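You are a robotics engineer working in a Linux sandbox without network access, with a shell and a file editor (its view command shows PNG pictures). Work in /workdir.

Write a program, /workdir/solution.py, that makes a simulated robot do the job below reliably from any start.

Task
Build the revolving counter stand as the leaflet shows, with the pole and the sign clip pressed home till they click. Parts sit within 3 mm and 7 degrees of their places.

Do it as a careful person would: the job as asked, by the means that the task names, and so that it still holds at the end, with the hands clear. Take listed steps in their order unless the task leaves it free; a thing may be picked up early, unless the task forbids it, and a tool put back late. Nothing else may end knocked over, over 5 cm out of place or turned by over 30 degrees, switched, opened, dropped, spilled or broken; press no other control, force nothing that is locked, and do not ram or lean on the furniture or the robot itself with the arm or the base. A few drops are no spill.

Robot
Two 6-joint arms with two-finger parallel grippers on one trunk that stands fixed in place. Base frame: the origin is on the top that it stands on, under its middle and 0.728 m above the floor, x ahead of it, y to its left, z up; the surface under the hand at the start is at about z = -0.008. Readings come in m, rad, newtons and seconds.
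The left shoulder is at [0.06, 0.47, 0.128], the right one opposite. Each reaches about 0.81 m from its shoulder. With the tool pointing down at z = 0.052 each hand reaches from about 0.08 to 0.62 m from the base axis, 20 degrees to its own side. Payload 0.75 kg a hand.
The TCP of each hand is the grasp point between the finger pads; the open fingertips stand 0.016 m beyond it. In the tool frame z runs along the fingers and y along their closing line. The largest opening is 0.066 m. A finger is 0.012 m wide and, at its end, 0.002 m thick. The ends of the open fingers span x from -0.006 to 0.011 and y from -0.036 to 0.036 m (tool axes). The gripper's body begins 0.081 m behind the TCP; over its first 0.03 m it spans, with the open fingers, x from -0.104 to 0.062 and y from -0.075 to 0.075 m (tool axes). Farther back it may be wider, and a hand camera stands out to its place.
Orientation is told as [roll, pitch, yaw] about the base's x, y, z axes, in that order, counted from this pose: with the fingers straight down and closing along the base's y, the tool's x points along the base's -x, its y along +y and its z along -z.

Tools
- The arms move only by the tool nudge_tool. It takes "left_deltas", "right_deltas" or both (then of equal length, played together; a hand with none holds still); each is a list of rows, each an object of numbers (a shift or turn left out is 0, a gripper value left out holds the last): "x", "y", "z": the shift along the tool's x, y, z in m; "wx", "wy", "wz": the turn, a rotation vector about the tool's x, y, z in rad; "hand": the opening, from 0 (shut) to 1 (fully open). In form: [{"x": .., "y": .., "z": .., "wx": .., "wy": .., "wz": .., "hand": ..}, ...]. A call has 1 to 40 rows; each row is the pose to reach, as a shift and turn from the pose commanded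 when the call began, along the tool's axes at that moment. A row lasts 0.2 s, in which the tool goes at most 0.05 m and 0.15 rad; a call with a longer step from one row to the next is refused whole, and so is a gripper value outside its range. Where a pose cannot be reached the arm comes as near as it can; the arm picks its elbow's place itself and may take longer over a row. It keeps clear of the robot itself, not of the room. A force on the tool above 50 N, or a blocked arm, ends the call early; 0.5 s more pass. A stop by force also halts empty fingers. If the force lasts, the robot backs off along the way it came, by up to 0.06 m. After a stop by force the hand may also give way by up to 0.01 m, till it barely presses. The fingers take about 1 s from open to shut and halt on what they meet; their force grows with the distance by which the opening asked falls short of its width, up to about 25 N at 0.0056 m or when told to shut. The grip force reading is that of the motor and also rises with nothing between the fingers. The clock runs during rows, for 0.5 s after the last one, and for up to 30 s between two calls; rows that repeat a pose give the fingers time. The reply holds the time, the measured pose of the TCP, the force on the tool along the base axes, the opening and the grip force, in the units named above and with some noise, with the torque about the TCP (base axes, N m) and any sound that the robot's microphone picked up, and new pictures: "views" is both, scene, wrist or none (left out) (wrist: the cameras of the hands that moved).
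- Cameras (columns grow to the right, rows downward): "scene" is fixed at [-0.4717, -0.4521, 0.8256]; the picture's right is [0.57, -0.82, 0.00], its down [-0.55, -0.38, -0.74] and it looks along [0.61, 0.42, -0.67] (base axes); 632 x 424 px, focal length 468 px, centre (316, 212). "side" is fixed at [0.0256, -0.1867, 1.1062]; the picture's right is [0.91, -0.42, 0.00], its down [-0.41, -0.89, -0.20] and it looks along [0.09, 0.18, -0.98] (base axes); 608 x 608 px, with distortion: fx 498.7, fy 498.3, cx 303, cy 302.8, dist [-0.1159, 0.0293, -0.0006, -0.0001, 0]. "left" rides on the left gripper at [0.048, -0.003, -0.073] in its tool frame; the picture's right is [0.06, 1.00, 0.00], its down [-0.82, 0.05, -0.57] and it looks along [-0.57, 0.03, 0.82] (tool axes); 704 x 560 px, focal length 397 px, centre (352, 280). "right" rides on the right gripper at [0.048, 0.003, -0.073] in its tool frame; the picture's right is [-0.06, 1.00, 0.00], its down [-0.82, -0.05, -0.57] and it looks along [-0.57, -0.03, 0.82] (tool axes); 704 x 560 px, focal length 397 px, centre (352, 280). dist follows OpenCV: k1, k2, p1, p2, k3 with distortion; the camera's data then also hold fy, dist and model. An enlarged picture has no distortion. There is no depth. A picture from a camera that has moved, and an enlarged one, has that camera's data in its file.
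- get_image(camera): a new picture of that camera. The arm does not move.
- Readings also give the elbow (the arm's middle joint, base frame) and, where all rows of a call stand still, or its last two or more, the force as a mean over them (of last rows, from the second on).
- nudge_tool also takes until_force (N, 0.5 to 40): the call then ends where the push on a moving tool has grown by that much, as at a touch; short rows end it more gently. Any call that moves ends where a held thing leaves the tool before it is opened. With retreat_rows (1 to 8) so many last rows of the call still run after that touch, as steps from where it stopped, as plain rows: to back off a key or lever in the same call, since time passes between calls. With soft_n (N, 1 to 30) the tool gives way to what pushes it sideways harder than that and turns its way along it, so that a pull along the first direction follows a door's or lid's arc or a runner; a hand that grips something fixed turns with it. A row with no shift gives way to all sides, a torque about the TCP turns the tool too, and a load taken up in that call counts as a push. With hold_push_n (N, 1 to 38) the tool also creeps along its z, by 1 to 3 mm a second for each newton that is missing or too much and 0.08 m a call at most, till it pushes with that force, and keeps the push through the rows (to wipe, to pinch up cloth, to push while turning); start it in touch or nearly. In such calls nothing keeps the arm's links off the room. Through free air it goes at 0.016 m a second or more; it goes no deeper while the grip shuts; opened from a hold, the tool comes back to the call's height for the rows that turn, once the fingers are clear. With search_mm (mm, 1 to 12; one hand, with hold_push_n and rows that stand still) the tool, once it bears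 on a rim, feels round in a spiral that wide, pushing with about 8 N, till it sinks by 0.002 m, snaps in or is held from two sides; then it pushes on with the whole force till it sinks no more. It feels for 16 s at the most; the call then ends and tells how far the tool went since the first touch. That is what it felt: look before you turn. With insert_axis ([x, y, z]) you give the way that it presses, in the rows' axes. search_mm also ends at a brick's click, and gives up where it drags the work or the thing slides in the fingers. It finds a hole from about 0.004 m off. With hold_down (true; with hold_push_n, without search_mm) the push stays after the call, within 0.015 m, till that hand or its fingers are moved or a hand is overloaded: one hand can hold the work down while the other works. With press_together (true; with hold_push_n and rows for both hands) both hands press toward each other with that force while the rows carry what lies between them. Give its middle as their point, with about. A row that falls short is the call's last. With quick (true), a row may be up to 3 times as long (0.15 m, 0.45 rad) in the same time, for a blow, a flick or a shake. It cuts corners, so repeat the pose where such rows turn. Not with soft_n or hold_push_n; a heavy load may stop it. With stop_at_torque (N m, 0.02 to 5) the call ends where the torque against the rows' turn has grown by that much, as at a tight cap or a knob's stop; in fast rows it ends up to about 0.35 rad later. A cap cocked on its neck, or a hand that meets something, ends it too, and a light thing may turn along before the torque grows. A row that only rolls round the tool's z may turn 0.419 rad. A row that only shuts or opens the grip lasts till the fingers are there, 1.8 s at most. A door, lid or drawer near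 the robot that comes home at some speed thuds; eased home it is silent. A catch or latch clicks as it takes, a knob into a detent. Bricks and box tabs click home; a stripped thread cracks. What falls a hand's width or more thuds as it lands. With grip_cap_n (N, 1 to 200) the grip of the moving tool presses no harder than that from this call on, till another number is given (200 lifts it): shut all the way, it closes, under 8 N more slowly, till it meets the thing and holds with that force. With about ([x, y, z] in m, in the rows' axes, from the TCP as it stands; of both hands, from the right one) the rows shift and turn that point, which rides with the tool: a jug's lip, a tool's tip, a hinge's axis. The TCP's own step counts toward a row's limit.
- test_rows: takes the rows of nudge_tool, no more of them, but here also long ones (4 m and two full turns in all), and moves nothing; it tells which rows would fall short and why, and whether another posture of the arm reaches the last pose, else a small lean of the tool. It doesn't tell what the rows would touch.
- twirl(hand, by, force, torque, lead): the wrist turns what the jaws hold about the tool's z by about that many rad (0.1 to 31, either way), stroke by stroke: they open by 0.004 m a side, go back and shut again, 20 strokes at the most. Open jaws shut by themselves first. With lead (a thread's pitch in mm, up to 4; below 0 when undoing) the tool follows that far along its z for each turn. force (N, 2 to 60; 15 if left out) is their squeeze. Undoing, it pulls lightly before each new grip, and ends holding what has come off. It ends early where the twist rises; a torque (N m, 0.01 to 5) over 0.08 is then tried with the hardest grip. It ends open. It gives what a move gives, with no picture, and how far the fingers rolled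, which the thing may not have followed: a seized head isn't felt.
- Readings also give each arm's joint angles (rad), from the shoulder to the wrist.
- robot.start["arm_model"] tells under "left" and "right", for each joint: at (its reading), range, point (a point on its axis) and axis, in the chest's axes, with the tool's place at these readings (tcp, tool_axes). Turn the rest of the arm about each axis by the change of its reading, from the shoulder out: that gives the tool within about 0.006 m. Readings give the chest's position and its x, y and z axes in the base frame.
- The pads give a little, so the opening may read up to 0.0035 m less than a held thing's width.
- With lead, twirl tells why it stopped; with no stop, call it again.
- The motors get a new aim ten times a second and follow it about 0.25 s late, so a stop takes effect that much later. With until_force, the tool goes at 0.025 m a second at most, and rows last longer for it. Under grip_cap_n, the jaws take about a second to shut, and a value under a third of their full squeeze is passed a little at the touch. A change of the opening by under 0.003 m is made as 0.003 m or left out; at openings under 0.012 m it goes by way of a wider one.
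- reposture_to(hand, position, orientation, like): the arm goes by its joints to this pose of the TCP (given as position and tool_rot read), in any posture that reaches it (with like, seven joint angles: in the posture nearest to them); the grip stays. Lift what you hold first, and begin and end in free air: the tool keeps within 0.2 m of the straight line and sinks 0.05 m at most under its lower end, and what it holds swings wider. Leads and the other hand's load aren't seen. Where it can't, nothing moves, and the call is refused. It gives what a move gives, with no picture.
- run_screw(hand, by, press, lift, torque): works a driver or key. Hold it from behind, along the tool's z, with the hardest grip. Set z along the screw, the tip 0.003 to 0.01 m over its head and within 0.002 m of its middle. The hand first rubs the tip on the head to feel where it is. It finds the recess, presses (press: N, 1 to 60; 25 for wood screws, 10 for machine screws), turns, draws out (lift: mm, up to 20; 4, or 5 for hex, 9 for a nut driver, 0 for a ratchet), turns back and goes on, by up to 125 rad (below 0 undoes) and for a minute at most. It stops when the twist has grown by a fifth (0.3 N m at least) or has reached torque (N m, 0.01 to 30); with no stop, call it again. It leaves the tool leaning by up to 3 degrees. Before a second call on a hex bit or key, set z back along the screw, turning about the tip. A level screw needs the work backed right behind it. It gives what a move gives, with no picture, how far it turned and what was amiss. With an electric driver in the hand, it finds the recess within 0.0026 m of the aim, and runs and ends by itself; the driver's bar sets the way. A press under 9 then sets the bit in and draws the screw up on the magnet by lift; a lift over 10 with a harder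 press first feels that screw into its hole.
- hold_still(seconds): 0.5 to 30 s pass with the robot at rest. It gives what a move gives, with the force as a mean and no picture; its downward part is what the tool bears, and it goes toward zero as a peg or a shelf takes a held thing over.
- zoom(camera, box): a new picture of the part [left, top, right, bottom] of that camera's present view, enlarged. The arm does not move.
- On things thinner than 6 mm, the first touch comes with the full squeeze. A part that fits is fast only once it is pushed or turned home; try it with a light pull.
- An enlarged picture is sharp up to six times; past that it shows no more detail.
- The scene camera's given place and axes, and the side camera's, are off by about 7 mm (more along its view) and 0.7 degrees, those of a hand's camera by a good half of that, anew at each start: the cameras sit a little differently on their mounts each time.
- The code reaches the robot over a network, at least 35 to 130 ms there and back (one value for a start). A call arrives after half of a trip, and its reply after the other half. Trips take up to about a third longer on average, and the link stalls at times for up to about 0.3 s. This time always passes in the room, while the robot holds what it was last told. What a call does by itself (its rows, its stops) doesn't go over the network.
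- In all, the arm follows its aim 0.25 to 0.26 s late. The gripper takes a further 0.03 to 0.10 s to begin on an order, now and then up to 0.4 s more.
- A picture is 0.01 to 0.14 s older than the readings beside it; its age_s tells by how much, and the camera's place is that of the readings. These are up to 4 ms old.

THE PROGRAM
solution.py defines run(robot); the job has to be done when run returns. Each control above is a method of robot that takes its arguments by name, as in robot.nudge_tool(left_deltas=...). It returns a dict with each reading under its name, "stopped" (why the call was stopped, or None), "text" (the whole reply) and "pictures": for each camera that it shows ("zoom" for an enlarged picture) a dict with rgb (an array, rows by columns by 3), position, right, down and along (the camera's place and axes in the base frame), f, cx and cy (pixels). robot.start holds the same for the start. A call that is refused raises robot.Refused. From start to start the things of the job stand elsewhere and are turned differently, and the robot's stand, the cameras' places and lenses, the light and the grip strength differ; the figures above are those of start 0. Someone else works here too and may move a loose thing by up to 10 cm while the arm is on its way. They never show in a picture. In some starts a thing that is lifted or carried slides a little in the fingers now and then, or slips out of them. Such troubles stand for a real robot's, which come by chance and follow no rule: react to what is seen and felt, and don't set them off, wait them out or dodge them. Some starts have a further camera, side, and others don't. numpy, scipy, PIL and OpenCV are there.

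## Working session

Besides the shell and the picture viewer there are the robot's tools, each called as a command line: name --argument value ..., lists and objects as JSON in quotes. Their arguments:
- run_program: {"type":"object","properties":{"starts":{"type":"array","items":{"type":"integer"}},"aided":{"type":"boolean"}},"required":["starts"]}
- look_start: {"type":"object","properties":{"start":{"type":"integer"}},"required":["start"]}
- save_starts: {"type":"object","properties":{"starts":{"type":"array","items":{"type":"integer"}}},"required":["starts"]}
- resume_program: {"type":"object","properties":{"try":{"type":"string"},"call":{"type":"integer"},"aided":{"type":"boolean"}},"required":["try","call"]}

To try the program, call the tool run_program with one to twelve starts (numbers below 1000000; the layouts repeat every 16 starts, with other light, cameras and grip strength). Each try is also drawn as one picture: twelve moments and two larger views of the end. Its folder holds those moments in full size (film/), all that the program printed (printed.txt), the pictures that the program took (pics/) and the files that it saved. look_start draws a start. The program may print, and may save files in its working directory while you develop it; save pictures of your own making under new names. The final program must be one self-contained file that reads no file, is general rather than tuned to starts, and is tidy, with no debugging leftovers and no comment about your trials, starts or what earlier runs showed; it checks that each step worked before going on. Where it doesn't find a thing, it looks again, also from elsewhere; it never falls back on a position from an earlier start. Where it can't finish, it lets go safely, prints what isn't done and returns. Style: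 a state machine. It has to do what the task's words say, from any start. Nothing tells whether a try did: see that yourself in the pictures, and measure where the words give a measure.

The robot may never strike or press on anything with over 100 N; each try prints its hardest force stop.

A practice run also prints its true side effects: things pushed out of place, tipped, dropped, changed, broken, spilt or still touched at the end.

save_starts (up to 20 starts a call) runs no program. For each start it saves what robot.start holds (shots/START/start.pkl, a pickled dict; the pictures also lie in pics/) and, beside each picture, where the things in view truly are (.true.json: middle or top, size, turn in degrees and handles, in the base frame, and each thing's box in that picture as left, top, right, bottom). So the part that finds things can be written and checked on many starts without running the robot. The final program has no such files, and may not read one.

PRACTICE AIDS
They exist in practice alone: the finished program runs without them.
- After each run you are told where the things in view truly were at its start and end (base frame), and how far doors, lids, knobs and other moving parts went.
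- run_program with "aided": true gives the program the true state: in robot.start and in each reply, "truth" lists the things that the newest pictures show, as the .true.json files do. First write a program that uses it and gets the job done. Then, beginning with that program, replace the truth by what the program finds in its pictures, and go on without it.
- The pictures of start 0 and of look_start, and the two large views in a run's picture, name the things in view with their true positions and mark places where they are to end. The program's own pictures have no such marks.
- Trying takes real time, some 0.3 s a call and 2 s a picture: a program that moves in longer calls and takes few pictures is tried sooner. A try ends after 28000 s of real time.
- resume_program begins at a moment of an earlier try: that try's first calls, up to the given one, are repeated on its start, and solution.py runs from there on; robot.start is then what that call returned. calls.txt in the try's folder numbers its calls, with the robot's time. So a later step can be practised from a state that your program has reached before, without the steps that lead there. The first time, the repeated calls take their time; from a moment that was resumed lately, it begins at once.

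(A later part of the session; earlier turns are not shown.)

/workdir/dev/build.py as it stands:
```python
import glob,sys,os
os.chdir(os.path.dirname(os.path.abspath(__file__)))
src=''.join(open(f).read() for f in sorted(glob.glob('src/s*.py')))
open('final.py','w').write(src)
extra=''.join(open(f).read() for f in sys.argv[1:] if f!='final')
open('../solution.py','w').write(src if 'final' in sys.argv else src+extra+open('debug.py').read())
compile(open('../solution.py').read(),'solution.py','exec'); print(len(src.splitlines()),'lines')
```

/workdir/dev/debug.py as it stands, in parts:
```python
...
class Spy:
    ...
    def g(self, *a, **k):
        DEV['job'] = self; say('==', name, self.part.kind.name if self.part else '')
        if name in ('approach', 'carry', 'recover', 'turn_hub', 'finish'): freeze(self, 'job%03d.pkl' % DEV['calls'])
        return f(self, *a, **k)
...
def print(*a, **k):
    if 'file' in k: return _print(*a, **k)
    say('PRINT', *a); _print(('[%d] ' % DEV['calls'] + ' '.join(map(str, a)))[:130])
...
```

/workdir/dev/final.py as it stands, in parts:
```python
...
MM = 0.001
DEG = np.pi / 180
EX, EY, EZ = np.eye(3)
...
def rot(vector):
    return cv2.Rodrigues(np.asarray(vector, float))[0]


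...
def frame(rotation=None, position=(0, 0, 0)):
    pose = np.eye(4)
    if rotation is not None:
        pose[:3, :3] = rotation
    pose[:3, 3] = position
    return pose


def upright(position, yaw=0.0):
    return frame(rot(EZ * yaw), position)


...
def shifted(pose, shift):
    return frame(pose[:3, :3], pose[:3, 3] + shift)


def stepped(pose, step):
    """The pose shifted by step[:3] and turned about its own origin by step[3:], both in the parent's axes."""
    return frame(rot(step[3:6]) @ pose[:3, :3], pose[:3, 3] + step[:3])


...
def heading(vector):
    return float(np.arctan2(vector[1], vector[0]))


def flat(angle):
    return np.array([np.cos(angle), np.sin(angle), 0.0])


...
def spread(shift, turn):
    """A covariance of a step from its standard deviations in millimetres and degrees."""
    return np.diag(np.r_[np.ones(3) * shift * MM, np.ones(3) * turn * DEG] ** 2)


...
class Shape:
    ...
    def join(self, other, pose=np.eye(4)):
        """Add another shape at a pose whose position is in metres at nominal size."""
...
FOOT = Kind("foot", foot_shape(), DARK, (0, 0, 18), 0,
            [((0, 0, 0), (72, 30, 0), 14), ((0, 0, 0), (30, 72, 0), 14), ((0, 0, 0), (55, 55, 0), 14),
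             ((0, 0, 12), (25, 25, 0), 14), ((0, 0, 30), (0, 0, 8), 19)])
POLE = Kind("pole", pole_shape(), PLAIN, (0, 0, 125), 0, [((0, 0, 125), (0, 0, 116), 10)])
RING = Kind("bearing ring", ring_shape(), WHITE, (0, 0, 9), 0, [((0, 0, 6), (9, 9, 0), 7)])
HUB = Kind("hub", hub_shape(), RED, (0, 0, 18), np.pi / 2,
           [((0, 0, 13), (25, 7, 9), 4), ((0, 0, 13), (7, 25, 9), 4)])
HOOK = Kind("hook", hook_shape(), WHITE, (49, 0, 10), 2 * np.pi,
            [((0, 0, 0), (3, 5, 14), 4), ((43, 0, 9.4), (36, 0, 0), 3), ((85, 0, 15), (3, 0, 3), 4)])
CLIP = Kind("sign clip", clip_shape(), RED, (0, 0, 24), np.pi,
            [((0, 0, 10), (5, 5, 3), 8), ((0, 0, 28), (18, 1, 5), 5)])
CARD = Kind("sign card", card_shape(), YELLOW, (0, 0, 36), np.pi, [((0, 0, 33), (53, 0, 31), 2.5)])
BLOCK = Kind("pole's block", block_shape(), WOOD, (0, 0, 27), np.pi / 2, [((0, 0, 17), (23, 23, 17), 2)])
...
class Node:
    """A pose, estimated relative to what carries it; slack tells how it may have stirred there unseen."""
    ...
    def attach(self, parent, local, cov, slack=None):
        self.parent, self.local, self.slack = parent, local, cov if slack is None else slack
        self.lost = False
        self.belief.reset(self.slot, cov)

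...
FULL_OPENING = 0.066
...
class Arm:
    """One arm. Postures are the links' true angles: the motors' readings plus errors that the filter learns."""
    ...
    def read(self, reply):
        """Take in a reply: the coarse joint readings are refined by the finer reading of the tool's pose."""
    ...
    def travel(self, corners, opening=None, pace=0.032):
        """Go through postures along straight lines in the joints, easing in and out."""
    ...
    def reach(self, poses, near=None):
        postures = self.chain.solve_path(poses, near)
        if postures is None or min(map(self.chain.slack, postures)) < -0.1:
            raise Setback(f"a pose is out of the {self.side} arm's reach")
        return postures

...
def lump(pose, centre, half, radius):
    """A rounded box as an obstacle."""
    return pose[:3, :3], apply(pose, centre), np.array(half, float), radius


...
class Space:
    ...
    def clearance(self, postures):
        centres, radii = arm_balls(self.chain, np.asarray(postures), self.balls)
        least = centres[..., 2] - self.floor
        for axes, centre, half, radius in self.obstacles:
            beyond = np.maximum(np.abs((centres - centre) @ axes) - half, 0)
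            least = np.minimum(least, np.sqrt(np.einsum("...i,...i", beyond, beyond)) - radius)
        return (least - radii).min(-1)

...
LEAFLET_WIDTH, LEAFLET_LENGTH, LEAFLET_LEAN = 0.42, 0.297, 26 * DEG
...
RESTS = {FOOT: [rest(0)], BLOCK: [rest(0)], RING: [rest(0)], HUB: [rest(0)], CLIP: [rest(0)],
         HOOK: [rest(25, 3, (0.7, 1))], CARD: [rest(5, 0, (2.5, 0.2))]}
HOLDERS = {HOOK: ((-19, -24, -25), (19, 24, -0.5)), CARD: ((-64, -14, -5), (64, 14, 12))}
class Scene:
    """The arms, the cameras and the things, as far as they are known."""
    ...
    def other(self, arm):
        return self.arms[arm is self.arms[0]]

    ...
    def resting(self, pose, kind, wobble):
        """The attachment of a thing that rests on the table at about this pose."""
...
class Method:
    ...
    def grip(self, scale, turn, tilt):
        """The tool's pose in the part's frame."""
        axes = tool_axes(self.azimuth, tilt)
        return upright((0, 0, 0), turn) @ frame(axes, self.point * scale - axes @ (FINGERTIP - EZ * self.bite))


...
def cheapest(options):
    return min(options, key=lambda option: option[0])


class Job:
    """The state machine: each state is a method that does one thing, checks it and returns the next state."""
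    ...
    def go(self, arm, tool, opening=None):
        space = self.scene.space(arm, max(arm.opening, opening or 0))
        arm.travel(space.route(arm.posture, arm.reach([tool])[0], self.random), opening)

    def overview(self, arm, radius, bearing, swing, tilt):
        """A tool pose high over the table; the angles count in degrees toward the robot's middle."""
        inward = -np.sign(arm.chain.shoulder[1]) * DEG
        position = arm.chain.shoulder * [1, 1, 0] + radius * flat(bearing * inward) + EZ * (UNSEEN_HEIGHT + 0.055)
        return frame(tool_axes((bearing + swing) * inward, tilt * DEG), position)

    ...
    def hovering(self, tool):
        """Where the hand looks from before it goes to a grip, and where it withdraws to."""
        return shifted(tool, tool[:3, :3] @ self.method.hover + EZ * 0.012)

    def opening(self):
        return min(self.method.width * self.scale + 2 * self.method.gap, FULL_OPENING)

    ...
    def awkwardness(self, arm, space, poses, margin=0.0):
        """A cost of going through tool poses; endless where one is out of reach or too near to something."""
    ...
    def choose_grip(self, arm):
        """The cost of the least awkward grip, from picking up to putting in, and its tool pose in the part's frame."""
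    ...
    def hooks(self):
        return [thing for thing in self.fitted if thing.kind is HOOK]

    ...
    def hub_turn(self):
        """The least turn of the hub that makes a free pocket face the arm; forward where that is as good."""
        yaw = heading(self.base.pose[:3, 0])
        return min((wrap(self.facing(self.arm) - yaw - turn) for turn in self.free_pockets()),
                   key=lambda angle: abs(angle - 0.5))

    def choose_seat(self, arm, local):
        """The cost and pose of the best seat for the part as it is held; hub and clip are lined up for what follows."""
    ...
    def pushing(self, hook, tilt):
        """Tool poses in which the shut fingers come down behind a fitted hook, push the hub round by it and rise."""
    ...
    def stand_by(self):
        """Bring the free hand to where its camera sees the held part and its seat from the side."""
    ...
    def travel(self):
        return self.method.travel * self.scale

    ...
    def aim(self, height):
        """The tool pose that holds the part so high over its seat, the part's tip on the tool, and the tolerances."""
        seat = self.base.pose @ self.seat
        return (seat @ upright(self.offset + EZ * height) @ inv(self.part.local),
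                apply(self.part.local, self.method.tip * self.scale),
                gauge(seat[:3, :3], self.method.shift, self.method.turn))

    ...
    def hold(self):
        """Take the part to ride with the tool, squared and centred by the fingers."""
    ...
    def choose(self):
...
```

```bash
cd /workdir/dev; python3 build.py; cat > plan.py <<'E'
"""plan.py [jitter] : dry-run the planner on the true layouts"""
import pickle,json,glob,sys,time,numpy as np
np.set_printoptions(precision=2,suppress=True,linewidth=200)
exec(open('final.py').read())
def truth(n):
    T={}
    for f in glob.glob(f'/workdir/shots/{n}/**/*.true.json',recursive=True):
        for e in json.load(open(f))['things']: T[(e['name'],tuple(e['centre']))]=e
    return list(T.values())
def teleport(self,corners,opening=None,**k):
    self.motors=np.array(corners[-1]); self.opening=self.opening if opening is None else opening
Arm.travel=teleport
Scene.sight_fingers=lambda *a:None
def world(n,rng,jit):
    class R: start=pickle.load(open(f'/workdir/shots/{n}/start.pkl','rb'))
    job=Job(R); sc=job.scene; T=truth(n); g=lambda name:[e for e in T if e['name']==name]
    s=sc.belief.scale=g('stand pole')[0]['size'][2]/0.25 if not jit else rng.uniform(.92,1.075)
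    d=np.r_[rng.uniform(-1,1,2)*jit,0]; z=g('cast stand foot')[0]['foot_top_z'][0]+rng.uniform(-1,1)*jit*0.7; sc.table.local[2,3]=z
    def add(kind,e,dx=0):
        lie,w=RESTS[kind][0]; yaw=e['yaw']*DEG
        pose=upright(np.r_[e['centre'][:2],z]+d-flat(yaw)*dx*s,yaw)@frame(lie[:3,:3],lie[:3,3]*s)
        t=Node(sc.belief,kind,*sc.resting(pose,kind,w)); sc.things.append(t)
        if kind in HOLDERS: sc.holders[t]=upright(t.pose[:3,3],yaw)
        return t
    add(FOOT,g('cast stand foot')[0]); b=add(BLOCK,g('stand pole')[0]); add(RING,g('bearing ring')[0]); add(HUB,g('hook hub')[0])
    for e in g('display hook'): add(HOOK,e,0.0423)
    add(CLIP,g('sign clip')[0]); add(CARD,g('sign card')[0])
    sc.things.append(Node(sc.belief,POLE,b,upright(EZ*5*MM),spread(1,1)))
    e=g('leaflet')[0]; nrm=flat(e['yaw']*DEG+np.pi/2); t=e['centre']-nrm*e['size'][1]/2+d; size=e['size'][0]/LEAFLET_WIDTH
    board=upright((t[0],t[1],z),heading(nrm))@frame(rot(EY*LEAFLET_LEAN)); half=np.array([0.1,LEAFLET_WIDTH*size/2+0.01,LEAFLET_LENGTH*size/2+0.005])
    sc.leaflet=[lump(board,half*[1,0,1],half,0.004)]
    for a in sc.arms: a.motors=a.reach([job.overview(a,0.2,50,0,0)])[0]
    return job
def tilt_of(grip): return round(float(np.degrees(np.arccos(-grip[2,2]))))
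def dry(job):
    out=[]
    while len(job.fitted)<9:
        st=job.choose()
        if st==job.turn_hub:
            space=job.scene.space(job.arm,0.0,job.hooks())
            c,h,t=cheapest([(job.awkwardness(job.arm,space,job.pushing(h,t))+2*t,h,t) for h,t in product(job.hooks(),np.array([20,32,42,52])*DEG)])
            if len(job.hooks())==1 or c==np.inf: out.append('turn%d%s'%(round(t/DEG),'!!' if c==np.inf else ''))
            job.go(job.arm,job.pushing(h,t)[0],0.0)
            job.base.local=stepped(job.base.local,np.r_[0,0,0,EZ*job.hub_turn()]); continue
        arm,part=job.arm,job.part; c=job.choose_grip(arm)[0]
        job.go(arm,job.hovering(part.pose@job.grip),job.opening()); neg=arm.motors[4]<0
        arm.motors=arm.reach([part.pose@job.grip],arm.motors)[0]; arm.opening=job.method.width; job.hold()
        arm.motors=arm.reach([shifted(arm.pose,EZ*k*0.01) for k in range(1,6)],arm.motors)[-1]
        (cost,job.seat),job.offset=job.choose_seat(arm,part.local),np.zeros(3)
        out.append('%s:%s%d%s(%.0f)'%(part.kind.name.split()[-1][:2],arm.side[0],tilt_of(job.grip),'-' if neg else '',c))
        job.go(arm,job.aim(job.travel()+0.028)[0]); job.stand_by()
        if len(job.cameras)<2: out[-1]+='NOWIT'
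        arm.motors=arm.reach([job.aim(0)[0]],arm.motors)[0]; arm.held=None; arm.opening=job.opening()
        part.attach(job.base,job.seat,job.method.play); job.fitted.append(part)
        o=job.scene.other(arm); cl=job.scene.space(o,FULL_OPENING).clearance(o.motors)
        arm.motors=arm.reach([job.hovering(arm.pose)],arm.motors)[0]; cl=min(cl,job.scene.space(o,FULL_OPENING).clearance(o.motors))
        if cl<0.02: out[-1]+='CLOSE%.0f'%(cl*1e3)
        yield out
if __name__=='__main__':
    jit=float(sys.argv[1]) if len(sys.argv)>1 else 0
    for n in (map(int,sys.argv[3:]) if sys.argv[3:] else range(16)):
        job=world(n,np.random.default_rng(n+100*int(sys.argv[2]) if len(sys.argv)>2 else n),jit); out=[]; t0=time.time()
        try:
            for out in dry(job): pass
            msg=''
        except Setback as e: msg='SETBACK '+str(e)+' '+job.part.kind.name
        print(n,' '.join(out),msg,'%.0fs'%(time.time()-t0),flush=True)
E
export OMP_NUM_THREADS=1; python3 plan.py 0 > /tmp/p0.txt & python3 plan.py 0.012 1 > /tmp/p1.txt; wait; cat /tmp/p0.txt /tmp/p1.txt
```

```text
1995 lines
0 po:l3(1) ri:l22(2) hu:l22(4) ho:r32(4) turn20 ho:r32(4) ho:r32(4) ho:r32(4) cl:r40(3) ca:r48(4)  2s
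1 po:l3(1)CLOSE16 ri:l22(2) hu:l22(3) ho:r32(4) turn32 ho:r32(4) ho:r32(4) ho:r32(4) cl:r55-(4) ca:r48(4)  2s
2 po:l3(1) ri:l22(2) hu:l22(4) ho:r32(3) turn32 ho:r32(4) ho:r32(4) ho:r32(4) cl:r55-(5) ca:r48(4)  2s
3 po:l3(1)CLOSE17 ri:l12(3) hu:l22(3) ho:r32(4) turn32 ho:r32(4) ho:r32(4) ho:r32(4) cl:r55-(4) ca:r48(4)  3s
4 po:l3(1) ri:l22(2) hu:l22(4) ho:r32(3) turn20 ho:r32(3) ho:r32(4) ho:r32(4) cl:r55-(4) ca:r48(4)  2s
5 po:l3(1) ri:l22(2) hu:l22(4) ho:r32(3) turn20 ho:r32(4) ho:r32(4) ho:r32(4) cl:r40(3) ca:r40(4)  2s
6 po:l3(1) ri:l22(2) hu:l22(3) ho:r32(4) turn32 ho:r32(4) ho:r32(4) ho:r32(4) cl:r40(4) ca:r55(3)  3s
7 po:l3(1) ri:l22(2) hu:l22(3) ho:r32(3) turn20 ho:r32(4) ho:r32(4) ho:r32(4) cl:l40(2) ca:r40(5)  2s
8 po:l3(1) ri:l22(2) hu:l22(3) ho:r32(3) turn20 ho:r32(4) ho:r32(4) ho:r32(4) cl:r32(5) ca:r55(3)  2s
9 po:l3(1) ri:l22(2) hu:l22(4) ho:r32(3) turn32 ho:r32(4) ho:r32(4) ho:r32(4) cl:r24(54) SETBACK a pose is out of the right arm's reach sign clip 2s
10 po:l10(2) ri:l22(2) hu:l14(4) ho:r32(3) turn20 ho:r32(4) ho:r32(4) ho:r32(4) cl:r40(4) ca:r48(4)  2s
11 po:l3(1) ri:l22(2) hu:l22(3) ho:r32(3) turn20 ho:r32(3) ho:r32(4) ho:r32(4) cl:r55-(5) ca:r55(3)  2s
12 po:l3(1)CLOSE10 ri:l22(2) hu:l22(2) ho:r32(3) turn32 ho:r32(3) ho:r32(4) ho:r32(4) cl:r40(4) ca:r40(5)  2s
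13 po:l3(1) ri:l22(2) hu:l22(6) ho:r32(3) turn20 ho:r32(4) ho:r32(4) ho:r32(4) cl:r40(3) ca:r40(5)  2s
14 po:l3(1) ri:l22(2) hu:l14(6) ho:r32(3) turn32 ho:r32(4) ho:r32(4) ho:r32(4) cl:r40(4) ca:r40(5)  3s
15 po:l3(1) ri:l22(2) hu:l22(2) ho:r32(3) turn32 ho:r32(4) ho:r32(4) ho:r32(4) cl:r55-(4) ca:r48(4)  2s
0 po:l3(1) ri:l22(2) hu:l22(4) ho:r32(4) turn20 ho:r32(4) ho:r32(4) ho:r32(4) cl:r40(3) ca:r48(4)  3s
1 po:l3(1) ri:l22(2) hu:l22(3) ho:r32(4) turn32 ho:r32(4) ho:r32(4) ho:r32(4) cl:r55-(4) ca:r55(3)  3s
2 po:l3(1) ri:l22(2) hu:l22(4) ho:r32(3) turn20 ho:r32(3) ho:r32(4) ho:r32(4) cl:r55-(4) ca:r48(4)  2s
3 po:l3(1)CLOSE12 ri:l12(2)NOWIT hu:l14(3) ho:r32(4) turn32 ho:r32(4) ho:r32(4) ho:r32(4) cl:r55-(4) ca:r48(4)  3s
4 po:l3(1) ri:l22(2) hu:l22(4) ho:r32(3) turn20 ho:r32(3) ho:r32(4) SETBACK the hook is out of reach hook 1s
5 po:l10(1) ri:l22(2) hu:l22(4) ho:r32(3) turn20 ho:r32(4) ho:r32(4) ho:r32(4) cl:r40(3) ca:r48(4)  2s
6 po:l3(1) ri:l22(2) hu:l22(4) ho:r32(4) turn32 ho:r32(4) ho:r32(4) ho:r32(4) cl:r40(3) ca:r55(4)  3s
7 po:l3(1) ri:l22(2) hu:l22(3) ho:r32(3) turn32 ho:r32(4) ho:r32(4) ho:r32(4) cl:l40(2) ca:r40(5)  2s
8 po:l3(1) ri:l22(2) hu:l22(3) ho:r32(3) turn20 ho:r32(4) ho:r32(4) ho:r32(4) cl:r32(5) ca:r55(3)  2s
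9 po:l3(1) ri:l12(2) hu:l22(4) ho:r32(3) turn32 ho:r32(4) ho:r32(4) ho:r32(4) cl:r24(54) SETBACK a pose is out of the right arm's reach sign clip 1s
10 po:l10(2) ri:l22(2) hu:l22(4) ho:r32(3) turn20 ho:r32(3) ho:r32(4) ho:r32(4) cl:r40(4) ca:r48(4)  2s
11 po:l3(1) ri:l22(2) hu:l14(2) ho:r32(3) turn20 ho:r32(3) ho:r32(3) ho:r32(4) cl:r55-(4) ca:r48(4)  2s
12 po:l3(1) ri:l22(2) hu:l22(2) ho:r32(3) turn20 ho:r32(3) ho:r32(4) ho:r32(4) cl:r40(4) ca:r40(5)  2s
13 po:l3(1) ri:l22(2) hu:l22(3) ho:r32(3) turn20 ho:r32(4) ho:r32(4) ho:r32(4) cl:r40(3) ca:r55(5)  2s
14 po:l3(1) ri:l22(2) hu:l14(5) ho:r32(3) turn32 ho:r32(4) ho:r32(4) ho:r32(4) cl:r40(4) ca:r55(5)  2s
15 po:l3(1) ri:l22(2) hu:l22(2) ho:r32(3) turn32 ho:r32(4) ho:r32(4) ho:r32(4) cl:r55-(4) ca:r48(4)  2s
```

```bash
cd /workdir/dev; ls; wc -l src/*; cat src/s00_head.py src/s10_shape.py src/s20_parts.py
```

```text
__pycache__
a1.py
a2.py
a3.py
a4.py
a5.py
a6.py
base0.py
build.py
c1.py
c2.py
cal2_tail.py
cal_left.pkl
debug.py
dims.py
e1.py
e2.py
e3.py
e4.py
e5.py
ed.py
f1.py
f2.py
f3.py
f4.py
f5.py
final.py
g1.py
g2.py
g3.py
h1.py
h2.py
h3.py
hook_tail.py
k1.py
kin.py
lg.sh
m.png
m2.png
mont.py
plan.py
rall.sh
replay.py
rp
scan.py
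sheet.py
sheet_scene.png
sheet_side.png
sing_tail.py
sm.py
src
src_ctx4_0
src_ctx5_0
t1.py
  108 src/s00_head.py
  128 src/s10_shape.py
  152 src/s20_parts.py
  200 src/s30_vision.py
   92 src/s40_chain.py
  125 src/s50_belief.py
  224 src/s55_arm.py
   81 src/s60_plan.py
  313 src/s65_scene.py
   65 src/s68_grips.py
  507 src/s70_job.py
 1995 total
"""Build the revolving counter stand: pole, bearing ring, hub, four hooks, sign clip and sign card."""

from itertools import product

import cv2
import numpy as np
from scipy.spatial.transform import Rotation

MM = 0.001
DEG = np.pi / 180
EX, EY, EZ = np.eye(3)
TOOL_DOWN = np.diag([-1.0, 1.0, -1.0])


# ---------------------------------------------------------------- geometry

def unit(v):
    return v / (np.linalg.norm(v, axis=-1, keepdims=True) + 1e-12)


def rot(vector):
    return cv2.Rodrigues(np.asarray(vector, float))[0]


def rotvec(matrix):
    return Rotation.from_matrix(matrix).as_rotvec()


def frame(rotation=None, position=(0, 0, 0)):
    pose = np.eye(4)
    if rotation is not None:
        pose[:3, :3] = rotation
    pose[:3, 3] = position
    return pose


def upright(position, yaw=0.0):
    return frame(rot(EZ * yaw), position)


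def inv(pose):
    return frame(pose[:3, :3].T, -pose[:3, :3].T @ pose[:3, 3])


def apply(pose, points):
    return np.asarray(points) @ pose[:3, :3].T + pose[:3, 3]


def shifted(pose, shift):
    return frame(pose[:3, :3], pose[:3, 3] + shift)


def stepped(pose, step):
    """The pose shifted by step[:3] and turned about its own origin by step[3:], both in the parent's axes."""
    return frame(rot(step[3:6]) @ pose[:3, :3], pose[:3, 3] + step[:3])


def gap(pose, origin):
    """The step that takes origin to pose."""
    return np.r_[pose[:3, 3] - origin[:3, 3], rotvec(pose[:3, :3] @ origin[:3, :3].T)]


def wrap(angle, period=2 * np.pi):
    return (angle + period / 2) % period - period / 2


def heading(vector):
    return float(np.arctan2(vector[1], vector[0]))


def flat(angle):
    return np.array([np.cos(angle), np.sin(angle), 0.0])


def angle_between(a, b):
    return float(np.arctan2(np.linalg.norm(np.cross(a, b)), np.dot(a, b)))


def turn_onto(a, b):
    """The smallest rotation that takes direction a to direction b."""
    return rot(unit(np.cross(a, b)) * angle_between(a, b))


def tool_axes(azimuth, tilt):
    """Fingers closing level, pointing down and leaning by tilt toward the azimuth."""
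    return rot(EZ * azimuth) @ rot(-EY * tilt) @ TOOL_DOWN


def spread(shift, turn):
    """A covariance of a step from its standard deviations in millimetres and degrees."""
    return np.diag(np.r_[np.ones(3) * shift * MM, np.ones(3) * turn * DEG] ** 2)


def turned_spread(cov, rotation):
    both = np.kron(np.eye(2), rotation)
    return both @ cov @ both.T


def carried_spread(cov, offset):
    """The covariance of the step at an offset from the point that it is given for."""
    lever = np.eye(6)
    lever[:3, 3:] = np.cross(np.eye(3), offset).T
    return lever @ cov @ lever.T


def gauge(axes, shift, turn):
    """The matrix that measures a step in units of tolerances, given in millimetres and degrees along the axes."""
    return np.kron(np.eye(2), axes.T) / np.r_[np.ones(3) * shift * MM, np.ones(3) * turn * DEG][:, None]


# ---------------------------------------------------------------- shapes as edge models

PLAIN, RED, WHITE, DARK, YELLOW, WOOD, METAL = range(7)


class Shape:
    """Sampled edges with rounded corners, and the convex solids that can hide them. Built in millimetres."""

    def __init__(self):
        self.samples = np.zeros((0, 16))
        self.solids, self.screens = [], []

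    def add(self, centres, tangent, first, second, radius, side, colour, weight):
        block = np.zeros((len(centres), 16))
        block[:, 0:3], block[:, 3:6], block[:, 6:9], block[:, 9:12] = centres * MM, tangent, first, second
        block[:, 12:] = radius * MM, side, colour, weight
        self.samples = np.vstack([self.samples, block])

    @staticmethod
    def stations(a, b, pitch):
        a, b = np.array(a, float), np.array(b, float)
        count = max(2, int(np.linalg.norm(b - a) / pitch))
        return a + np.outer((np.arange(count) + 0.5) / count, b - a), unit(b - a)

    def edge(self, a, b, first, second, fillet, colour, pitch=2.0, weight=1.0):
        """A straight edge between two faces with the given outward normals."""
        centres, tangent = self.stations(a, b, pitch)
        centres = centres - fillet * (first + second) / (1 + first @ second)
        self.add(centres, tangent, first, second, fillet, 0, colour, weight)

    def circle(self, radius, z, first, second, fillet, colour, count=36, weight=1.0):
        """A round edge about z between two faces whose normals are given as (outward, upward)."""
        angle = (np.arange(count) + 0.5) * 2 * np.pi / count
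        out = np.c_[np.cos(angle), np.sin(angle), np.zeros(count)]
        first, second = unit(out * first[0] + EZ * first[1]), unit(out * second[0] + EZ * second[1])
        centres = out * radius + EZ * z - fillet * (first + second) / (1 + first[0] @ second[0])
        self.add(centres, np.cross(EZ, out), first, second, fillet, 0, colour, weight)

    def rod(self, a, b, radius, colour, pitch=2.0, weight=1.0):
        centres, tangent = self.stations(a, b, pitch)
        for side in (-1, 1):
            self.add(centres, tangent, 0, 0, radius, side, colour, weight)
        self.prism(a, b, radius)

    def prism(self, a, b, radius):
        a, b = np.array(a, float), np.array(b, float)
        axis = unit(b - a)
        across = unit(np.cross(axis, [0.3, 0.9, 0.1]))
        normals = np.array([rot(axis * k * np.pi / 6) @ across for k in range(12)])
        offsets = np.r_[normals @ a + radius * 0.96 - 0.15, axis @ b - 0.25, -axis @ a - 0.25]
        self.solids.append((np.vstack([normals, axis, -axis]), offsets * MM))

    def block(self, low, high, inset=0.0):
        self.solids.append((np.vstack([np.eye(3), -np.eye(3)]), (np.r_[high, -np.array(low, float)] - inset) * MM))

    def box(self, low, high, fillet, colour, pitch=2.0, skip=(), weight=1.0):
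        """A box; skip names faces, as (axis, sign), whose edges do not show."""
        bounds = {-1: np.array(low, float), 1: np.array(high, float)}
        for k in range(3):
            i, j = (k + 1) % 3, (k + 2) % 3
            for si in (-1, 1):
                for sj in (-1, 1):
                    if (i, si) in skip or (j, sj) in skip:
                        continue
                    a = np.zeros(3)
                    a[i], a[j] = bounds[si][i], bounds[sj][j]
                    b = a.copy()
                    a[k], b[k] = low[k] + fillet, high[k] - fillet
                    if b[k] - a[k] > 2.0:
                        self.edge(a, b, np.eye(3)[i] * si, np.eye(3)[j] * sj, fillet, colour, pitch, weight)
        self.block(low, high, 0.2 + 0.35 * fillet)

    def mouth(self, low, high, z, fillet, colour, pitch=2.0):
        """The rim of a rectangular hole in a face that looks up."""
        (x0, y0), (x1, y1) = low, high
        for a, b, inward in (((x0, y0 + 1), (x0, y1 - 1), EX), ((x1, y0 + 1), (x1, y1 - 1), -EX),
                             ((x0 + 1, y0), (x1 - 1, y0), EY), ((x0 + 1, y1), (x1 - 1, y1), -EY)):
            self.edge((*a, z), (*b, z), EZ, inward, fillet, colour, pitch)

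    def join(self, other, pose=np.eye(4)):
        """Add another shape at a pose whose position is in metres at nominal size."""
        block = other.samples.copy()
        block[:, 0:3] = apply(pose, block[:, 0:3])
        for k in (3, 6, 9):
            block[:, k:k + 3] = block[:, k:k + 3] @ pose[:3, :3].T
        self.samples = np.vstack([self.samples, block])
        self.solids += moved_solids(other.solids, pose)
        return self

    def outline(self, eye):
        """Points, tangents and outward normals of the edges seen from eye, which are on, and which are rims."""
        s = self.samples
        centre, tangent, first, second, radius, side = s[:, :3], s[:, 3:6], s[:, 6:9], s[:, 9:12], s[:, 12], s[:, 13]
        ray = centre - eye
        square = ray - tangent * np.sum(ray * tangent, 1, keepdims=True)
        sine = np.minimum(radius / (np.linalg.norm(square, axis=1) + 1e-9), 0.9)[:, None]
        square = unit(square)
        across = np.cross(tangent, square)
        sign = np.where(side != 0, side, np.sign(np.sum(across * (first + second), 1)))[:, None]
        grazing = sign * across * np.sqrt(1 - sine ** 2) - sine * square
        facing = np.c_[-np.sum(first * square, 1), -np.sum(second * square, 1)]
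        rim = (side != 0) | (facing.min(1) < 0.08)
        on = ((side != 0) | (facing.max(1) > 0.02)) & (np.abs(np.sum(unit(ray) * tangent, 1)) < 0.985)
        normal = np.where(rim[:, None], grazing, unit(first + second))
        return centre + normal * radius[:, None], tangent, normal, on, rim


def moved_solids(solids, pose, scale=1.0):
    result = []
    for normals, offsets in solids:
        normals = normals @ pose[:3, :3].T
        result.append((normals, offsets * scale + normals @ pose[:3, 3]))
    return result


def hidden(points, eye, solids):
    """Which points have one of the convex solids between them and the eye."""
    result = np.zeros(len(points), bool)
    for normals, offsets in solids:
        room = offsets - points @ normals.T
        rate = (eye - points) @ normals.T
        reach = room / np.where(np.abs(rate) < 1e-12, 1e-12, rate)
        enter = np.where(rate < 0, reach, 0).max(1)
        leave = np.where(rate >= 0, reach, 1).min(1)
        result |= np.maximum(enter, 0) < np.minimum(leave, 1)
    return result


# ---------------------------------------------------------------- the parts, in millimetres at nominal size

UP, DOWN, OUT, IN = (0, 1), (0, -1), (1, 0), (-1, 0)
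BOSS_TOP, SPIGOT, SHOULDER, POLE_TOP = 50.0, 32.0, 170.0, 250.0
RING_HEIGHT, HUB_HEIGHT, POCKET, TANG = 12.0, 26.0, 21.2, 17.8
CLIP_BORE, SLOT_FLOOR, CLIP_TOP = 16.0, 22.4, 37.2
CARD_HEIGHT, STRIPE = 66.0, 58.0


def foot_shape():
    shape = Shape()
    shape.circle(85, 11, (0.2, 1), OUT, 2, DARK, 72)
    shape.circle(85, 0, DOWN, OUT, 0, DARK, 72)
    shape.prism((0, 0, 0), (0, 0, 11), 85)
    shape.circle(8.6, BOSS_TOP, UP, IN, 0, PLAIN, 48)
    shape.circle(17.2, BOSS_TOP, UP, OUT, 1.2, PLAIN, 36, 0.6)
    shape.circle(17.3, 28, OUT, (0.3, 1), 0, PLAIN, 36, 0.4)
    shape.rod((0, 0, 28), (0, 0, BOSS_TOP), 17.2, PLAIN)
    return shape


def pole_shape():
    shape = Shape()
    shape.rod((0, 0, 2.5), (0, 0, SPIGOT), 8, METAL)
    shape.rod((0, 0, SPIGOT), (0, 0, SHOULDER), 10, PLAIN, 5, 0.5)
    shape.rod((0, 0, SHOULDER), (0, 0, POLE_TOP - 2.5), 7, PLAIN, 3, 0.7)
    shape.circle(8, 2.2, (1, -0.8), OUT, 0, METAL, 36)
    shape.circle(10, SPIGOT, DOWN, OUT, 0, METAL, 36, 0.5)
    shape.circle(10, SHOULDER, UP, OUT, 0, PLAIN, 36)
    shape.circle(5.2, POLE_TOP, UP, (1, 0.6), 0, PLAIN, 36)
    return shape


def ring_shape():
    shape = Shape()
    shape.circle(16, RING_HEIGHT, UP, OUT, 0, WHITE)
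    shape.circle(16, 0, DOWN, OUT, 0, WHITE)
    shape.circle(7.45, RING_HEIGHT, UP, IN, 0, WHITE, 24)
    shape.rod((0, 0, 0), (0, 0, RING_HEIGHT), 16, WHITE)
    return shape


def hub_shape():
    shape, pocket = Shape(), Shape()
    shape.circle(7.45, HUB_HEIGHT, UP, IN, 0, RED, 24)
    shape.prism((0, 0, 0), (0, 0, HUB_HEIGHT), 15)
    pocket.box((12, -10.4, 0), (28.5, 10.4, HUB_HEIGHT), 0.75, RED, skip=[(0, -1)])
    pocket.mouth((16.8, -7.43), (25.55, 7.43), HUB_HEIGHT, 0.75, RED)
    for k in range(4):
        shape.join(pocket, upright((0, 0, 0), k * np.pi / 2))
    return shape


def hook_shape():
    shape, cap = Shape(), Shape()
    bend, tip = np.array([79, 0, 9.4]), np.array([90.2, 0, 19.4])
    shape.box((-7.05, -9, 0), (7.05, 9, 18), 1.5, DARK)
    shape.box((-3.95, -6.95, -TANG), (3.95, 6.95, 0), 0.9, DARK, skip=[(2, 1)])
    shape.rod((8, 0, 9.4), bend - 2 * EX, 2.22, WHITE, 3)
    shape.rod(bend + 2 * unit(tip - bend), tip, 2.22, WHITE, 1.5)
    cap.circle(2.22, 0, UP, OUT, 0, WHITE, 12)
    return shape.join(cap, frame(turn_onto(EZ, tip - bend), tip * MM))


def clip_shape():
    shape = Shape()
    shape.circle(12.42, 20.3, UP, OUT, 1.5, RED)
    shape.circle(12.42, 0, DOWN, OUT, 0, RED)
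    shape.circle(8.3, 0, DOWN, (-1, -1), 0, RED)
    shape.rod((0, 0, 0), (0, 0, 20.3), 12.42, RED)
    shape.box((-22, -5.5, 19.6), (22, 5.5, CLIP_TOP), 0.8, RED, skip=[(2, 1)])
    shape.solids.pop()
    shape.block((-22, -5.5, 19.6), (22, 5.5, SLOT_FLOOR), 0.45)
    for low, high in ((1.52, 5.5), (-5.5, -1.52)):
        cheek = Shape()
        cheek.box((-22, low, SLOT_FLOOR), (22, high, CLIP_TOP), 0.8, RED, skip=[(2, -1)])
        cheek.samples = cheek.samples[(np.abs(cheek.samples[:, 5]) < 0.5) | (np.abs(cheek.samples[:, 1]) < 3.5 * MM)]
        shape.join(cheek)
    return shape


def card_shape():
    shape = Shape()
    shape.box((-55, -1.26, 0), (55, 1.26, CARD_HEIGHT), 0.1, YELLOW, 3)
    shape.samples[shape.samples[:, 2] > STRIPE * MM, 14] = PLAIN
    for side in (-1, 1):
        shape.edge((-53, side * 1.26, STRIPE), (53, side * 1.26, STRIPE), EY * side, EY * side, 0, PLAIN, 3)
        for z, face in ((0, -EZ), (CARD_HEIGHT, EZ)):
            shape.edge((side * 55, -0.6, z), (side * 55, 0.6, z), EX * side, face, 0, YELLOW, 0.4, 0.7)
    return shape


def block_shape():
    shape = Shape()
    shape.box((-24, -24, 0), (24, 24, 35), 0.8, WOOD)
    return shape


def finger_shape(opening):
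    """The edges of both fingers that the hand's own camera sees against the room, and the fingers' bulk."""
    shape = Shape()
    for side in (-1, 1):
        inner = opening / MM / 2 + 0.15

        def corner(near, outer, back):
            return np.array([8.38 + 0.205 * back if near else -1.52 - 0.352 * back,
                             side * (inner + (1.84 + 0.425 * back if outer else 0.095 * back)), 16 - back])

        faces = np.array([[0, -side, -0.095], [0, side, 0.425], [1, 0, 0.205], [-1, 0, 0.352], [0, 0, 1]])
        inward, outward, near, far, _ = unit(faces)
        shape.edge(corner(1, 1, 0.5), corner(1, 1, 30), near, outward, 0, DARK, 1)
        shape.edge(corner(0, 0, 0.5), corner(0, 0, 40), far, inward, 0, DARK, 1.5)
        shape.edge(corner(0, 0, 0), corner(1, 0, 0), EZ, inward, 0, DARK, 0.7)
        shape.screens.append((faces, (np.sum(faces * [corner(0, 0, 0), corner(0, 1, 0), corner(1, 0, 0),
                                                      corner(0, 0, 0), corner(0, 0, 0)], 1) + 0.8) * MM))
        carrier = Shape()
        carrier.block((-25, min(side * (inner + 9), side * (inner + 75)), -90),
                      (19, max(side * (inner + 9), side * (inner + 75)), -38))
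        carrier.block((-104, min(0, side * 75), -200), (62, max(0, side * 75), -84))
        shape.screens += carrier.solids
    return shape


class Kind:
    """What is known of one sort of thing.

    paint, mark: the colour to look for, and the point in the middle of that colour
    period: the turn about its z after which it looks the same, 0 for any turn
    bulk: rounded boxes that enclose it, as (centre, half sizes, radius)
    """

    def __init__(self, name, shape, paint, mark, period, bulk):
        self.name, self.shape, self.paint, self.mark, self.period = name, shape, paint, np.array(mark) * MM, period
        self.bulk = [(np.array(centre) * MM, np.array(half) * MM, radius * MM) for centre, half, radius in bulk]
        self.size = np.linalg.norm(np.ptp(shape.samples[:, :3], axis=0))


FOOT = Kind("foot", foot_shape(), DARK, (0, 0, 18), 0,
            [((0, 0, 0), (72, 30, 0), 14), ((0, 0, 0), (30, 72, 0), 14), ((0, 0, 0), (55, 55, 0), 14),
             ((0, 0, 12), (25, 25, 0), 14), ((0, 0, 30), (0, 0, 8), 19)])
POLE = Kind("pole", pole_shape(), PLAIN, (0, 0, 125), 0, [((0, 0, 125), (0, 0, 116), 10)])
RING = Kind("bearing ring", ring_shape(), WHITE, (0, 0, 9), 0, [((0, 0, 6), (9, 9, 0), 7)])
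HUB = Kind("hub", hub_shape(), RED, (0, 0, 18), np.pi / 2,
           [((0, 0, 13), (25, 7, 9), 4), ((0, 0, 13), (7, 25, 9), 4)])
HOOK = Kind("hook", hook_shape(), WHITE, (49, 0, 10), 2 * np.pi,
            [((0, 0, 0), (3, 5, 14), 4), ((43, 0, 9.4), (36, 0, 0), 3), ((85, 0, 15), (3, 0, 3), 4)])
CLIP = Kind("sign clip", clip_shape(), RED, (0, 0, 24), np.pi,
            [((0, 0, 10), (5, 5, 3), 8), ((0, 0, 28), (18, 1, 5), 5)])
CARD = Kind("sign card", card_shape(), YELLOW, (0, 0, 36), np.pi, [((0, 0, 33), (53, 0, 31), 2.5)])
BLOCK = Kind("pole's block", block_shape(), WOOD, (0, 0, 27), np.pi / 2, [((0, 0, 17), (23, 23, 17), 2)])
```

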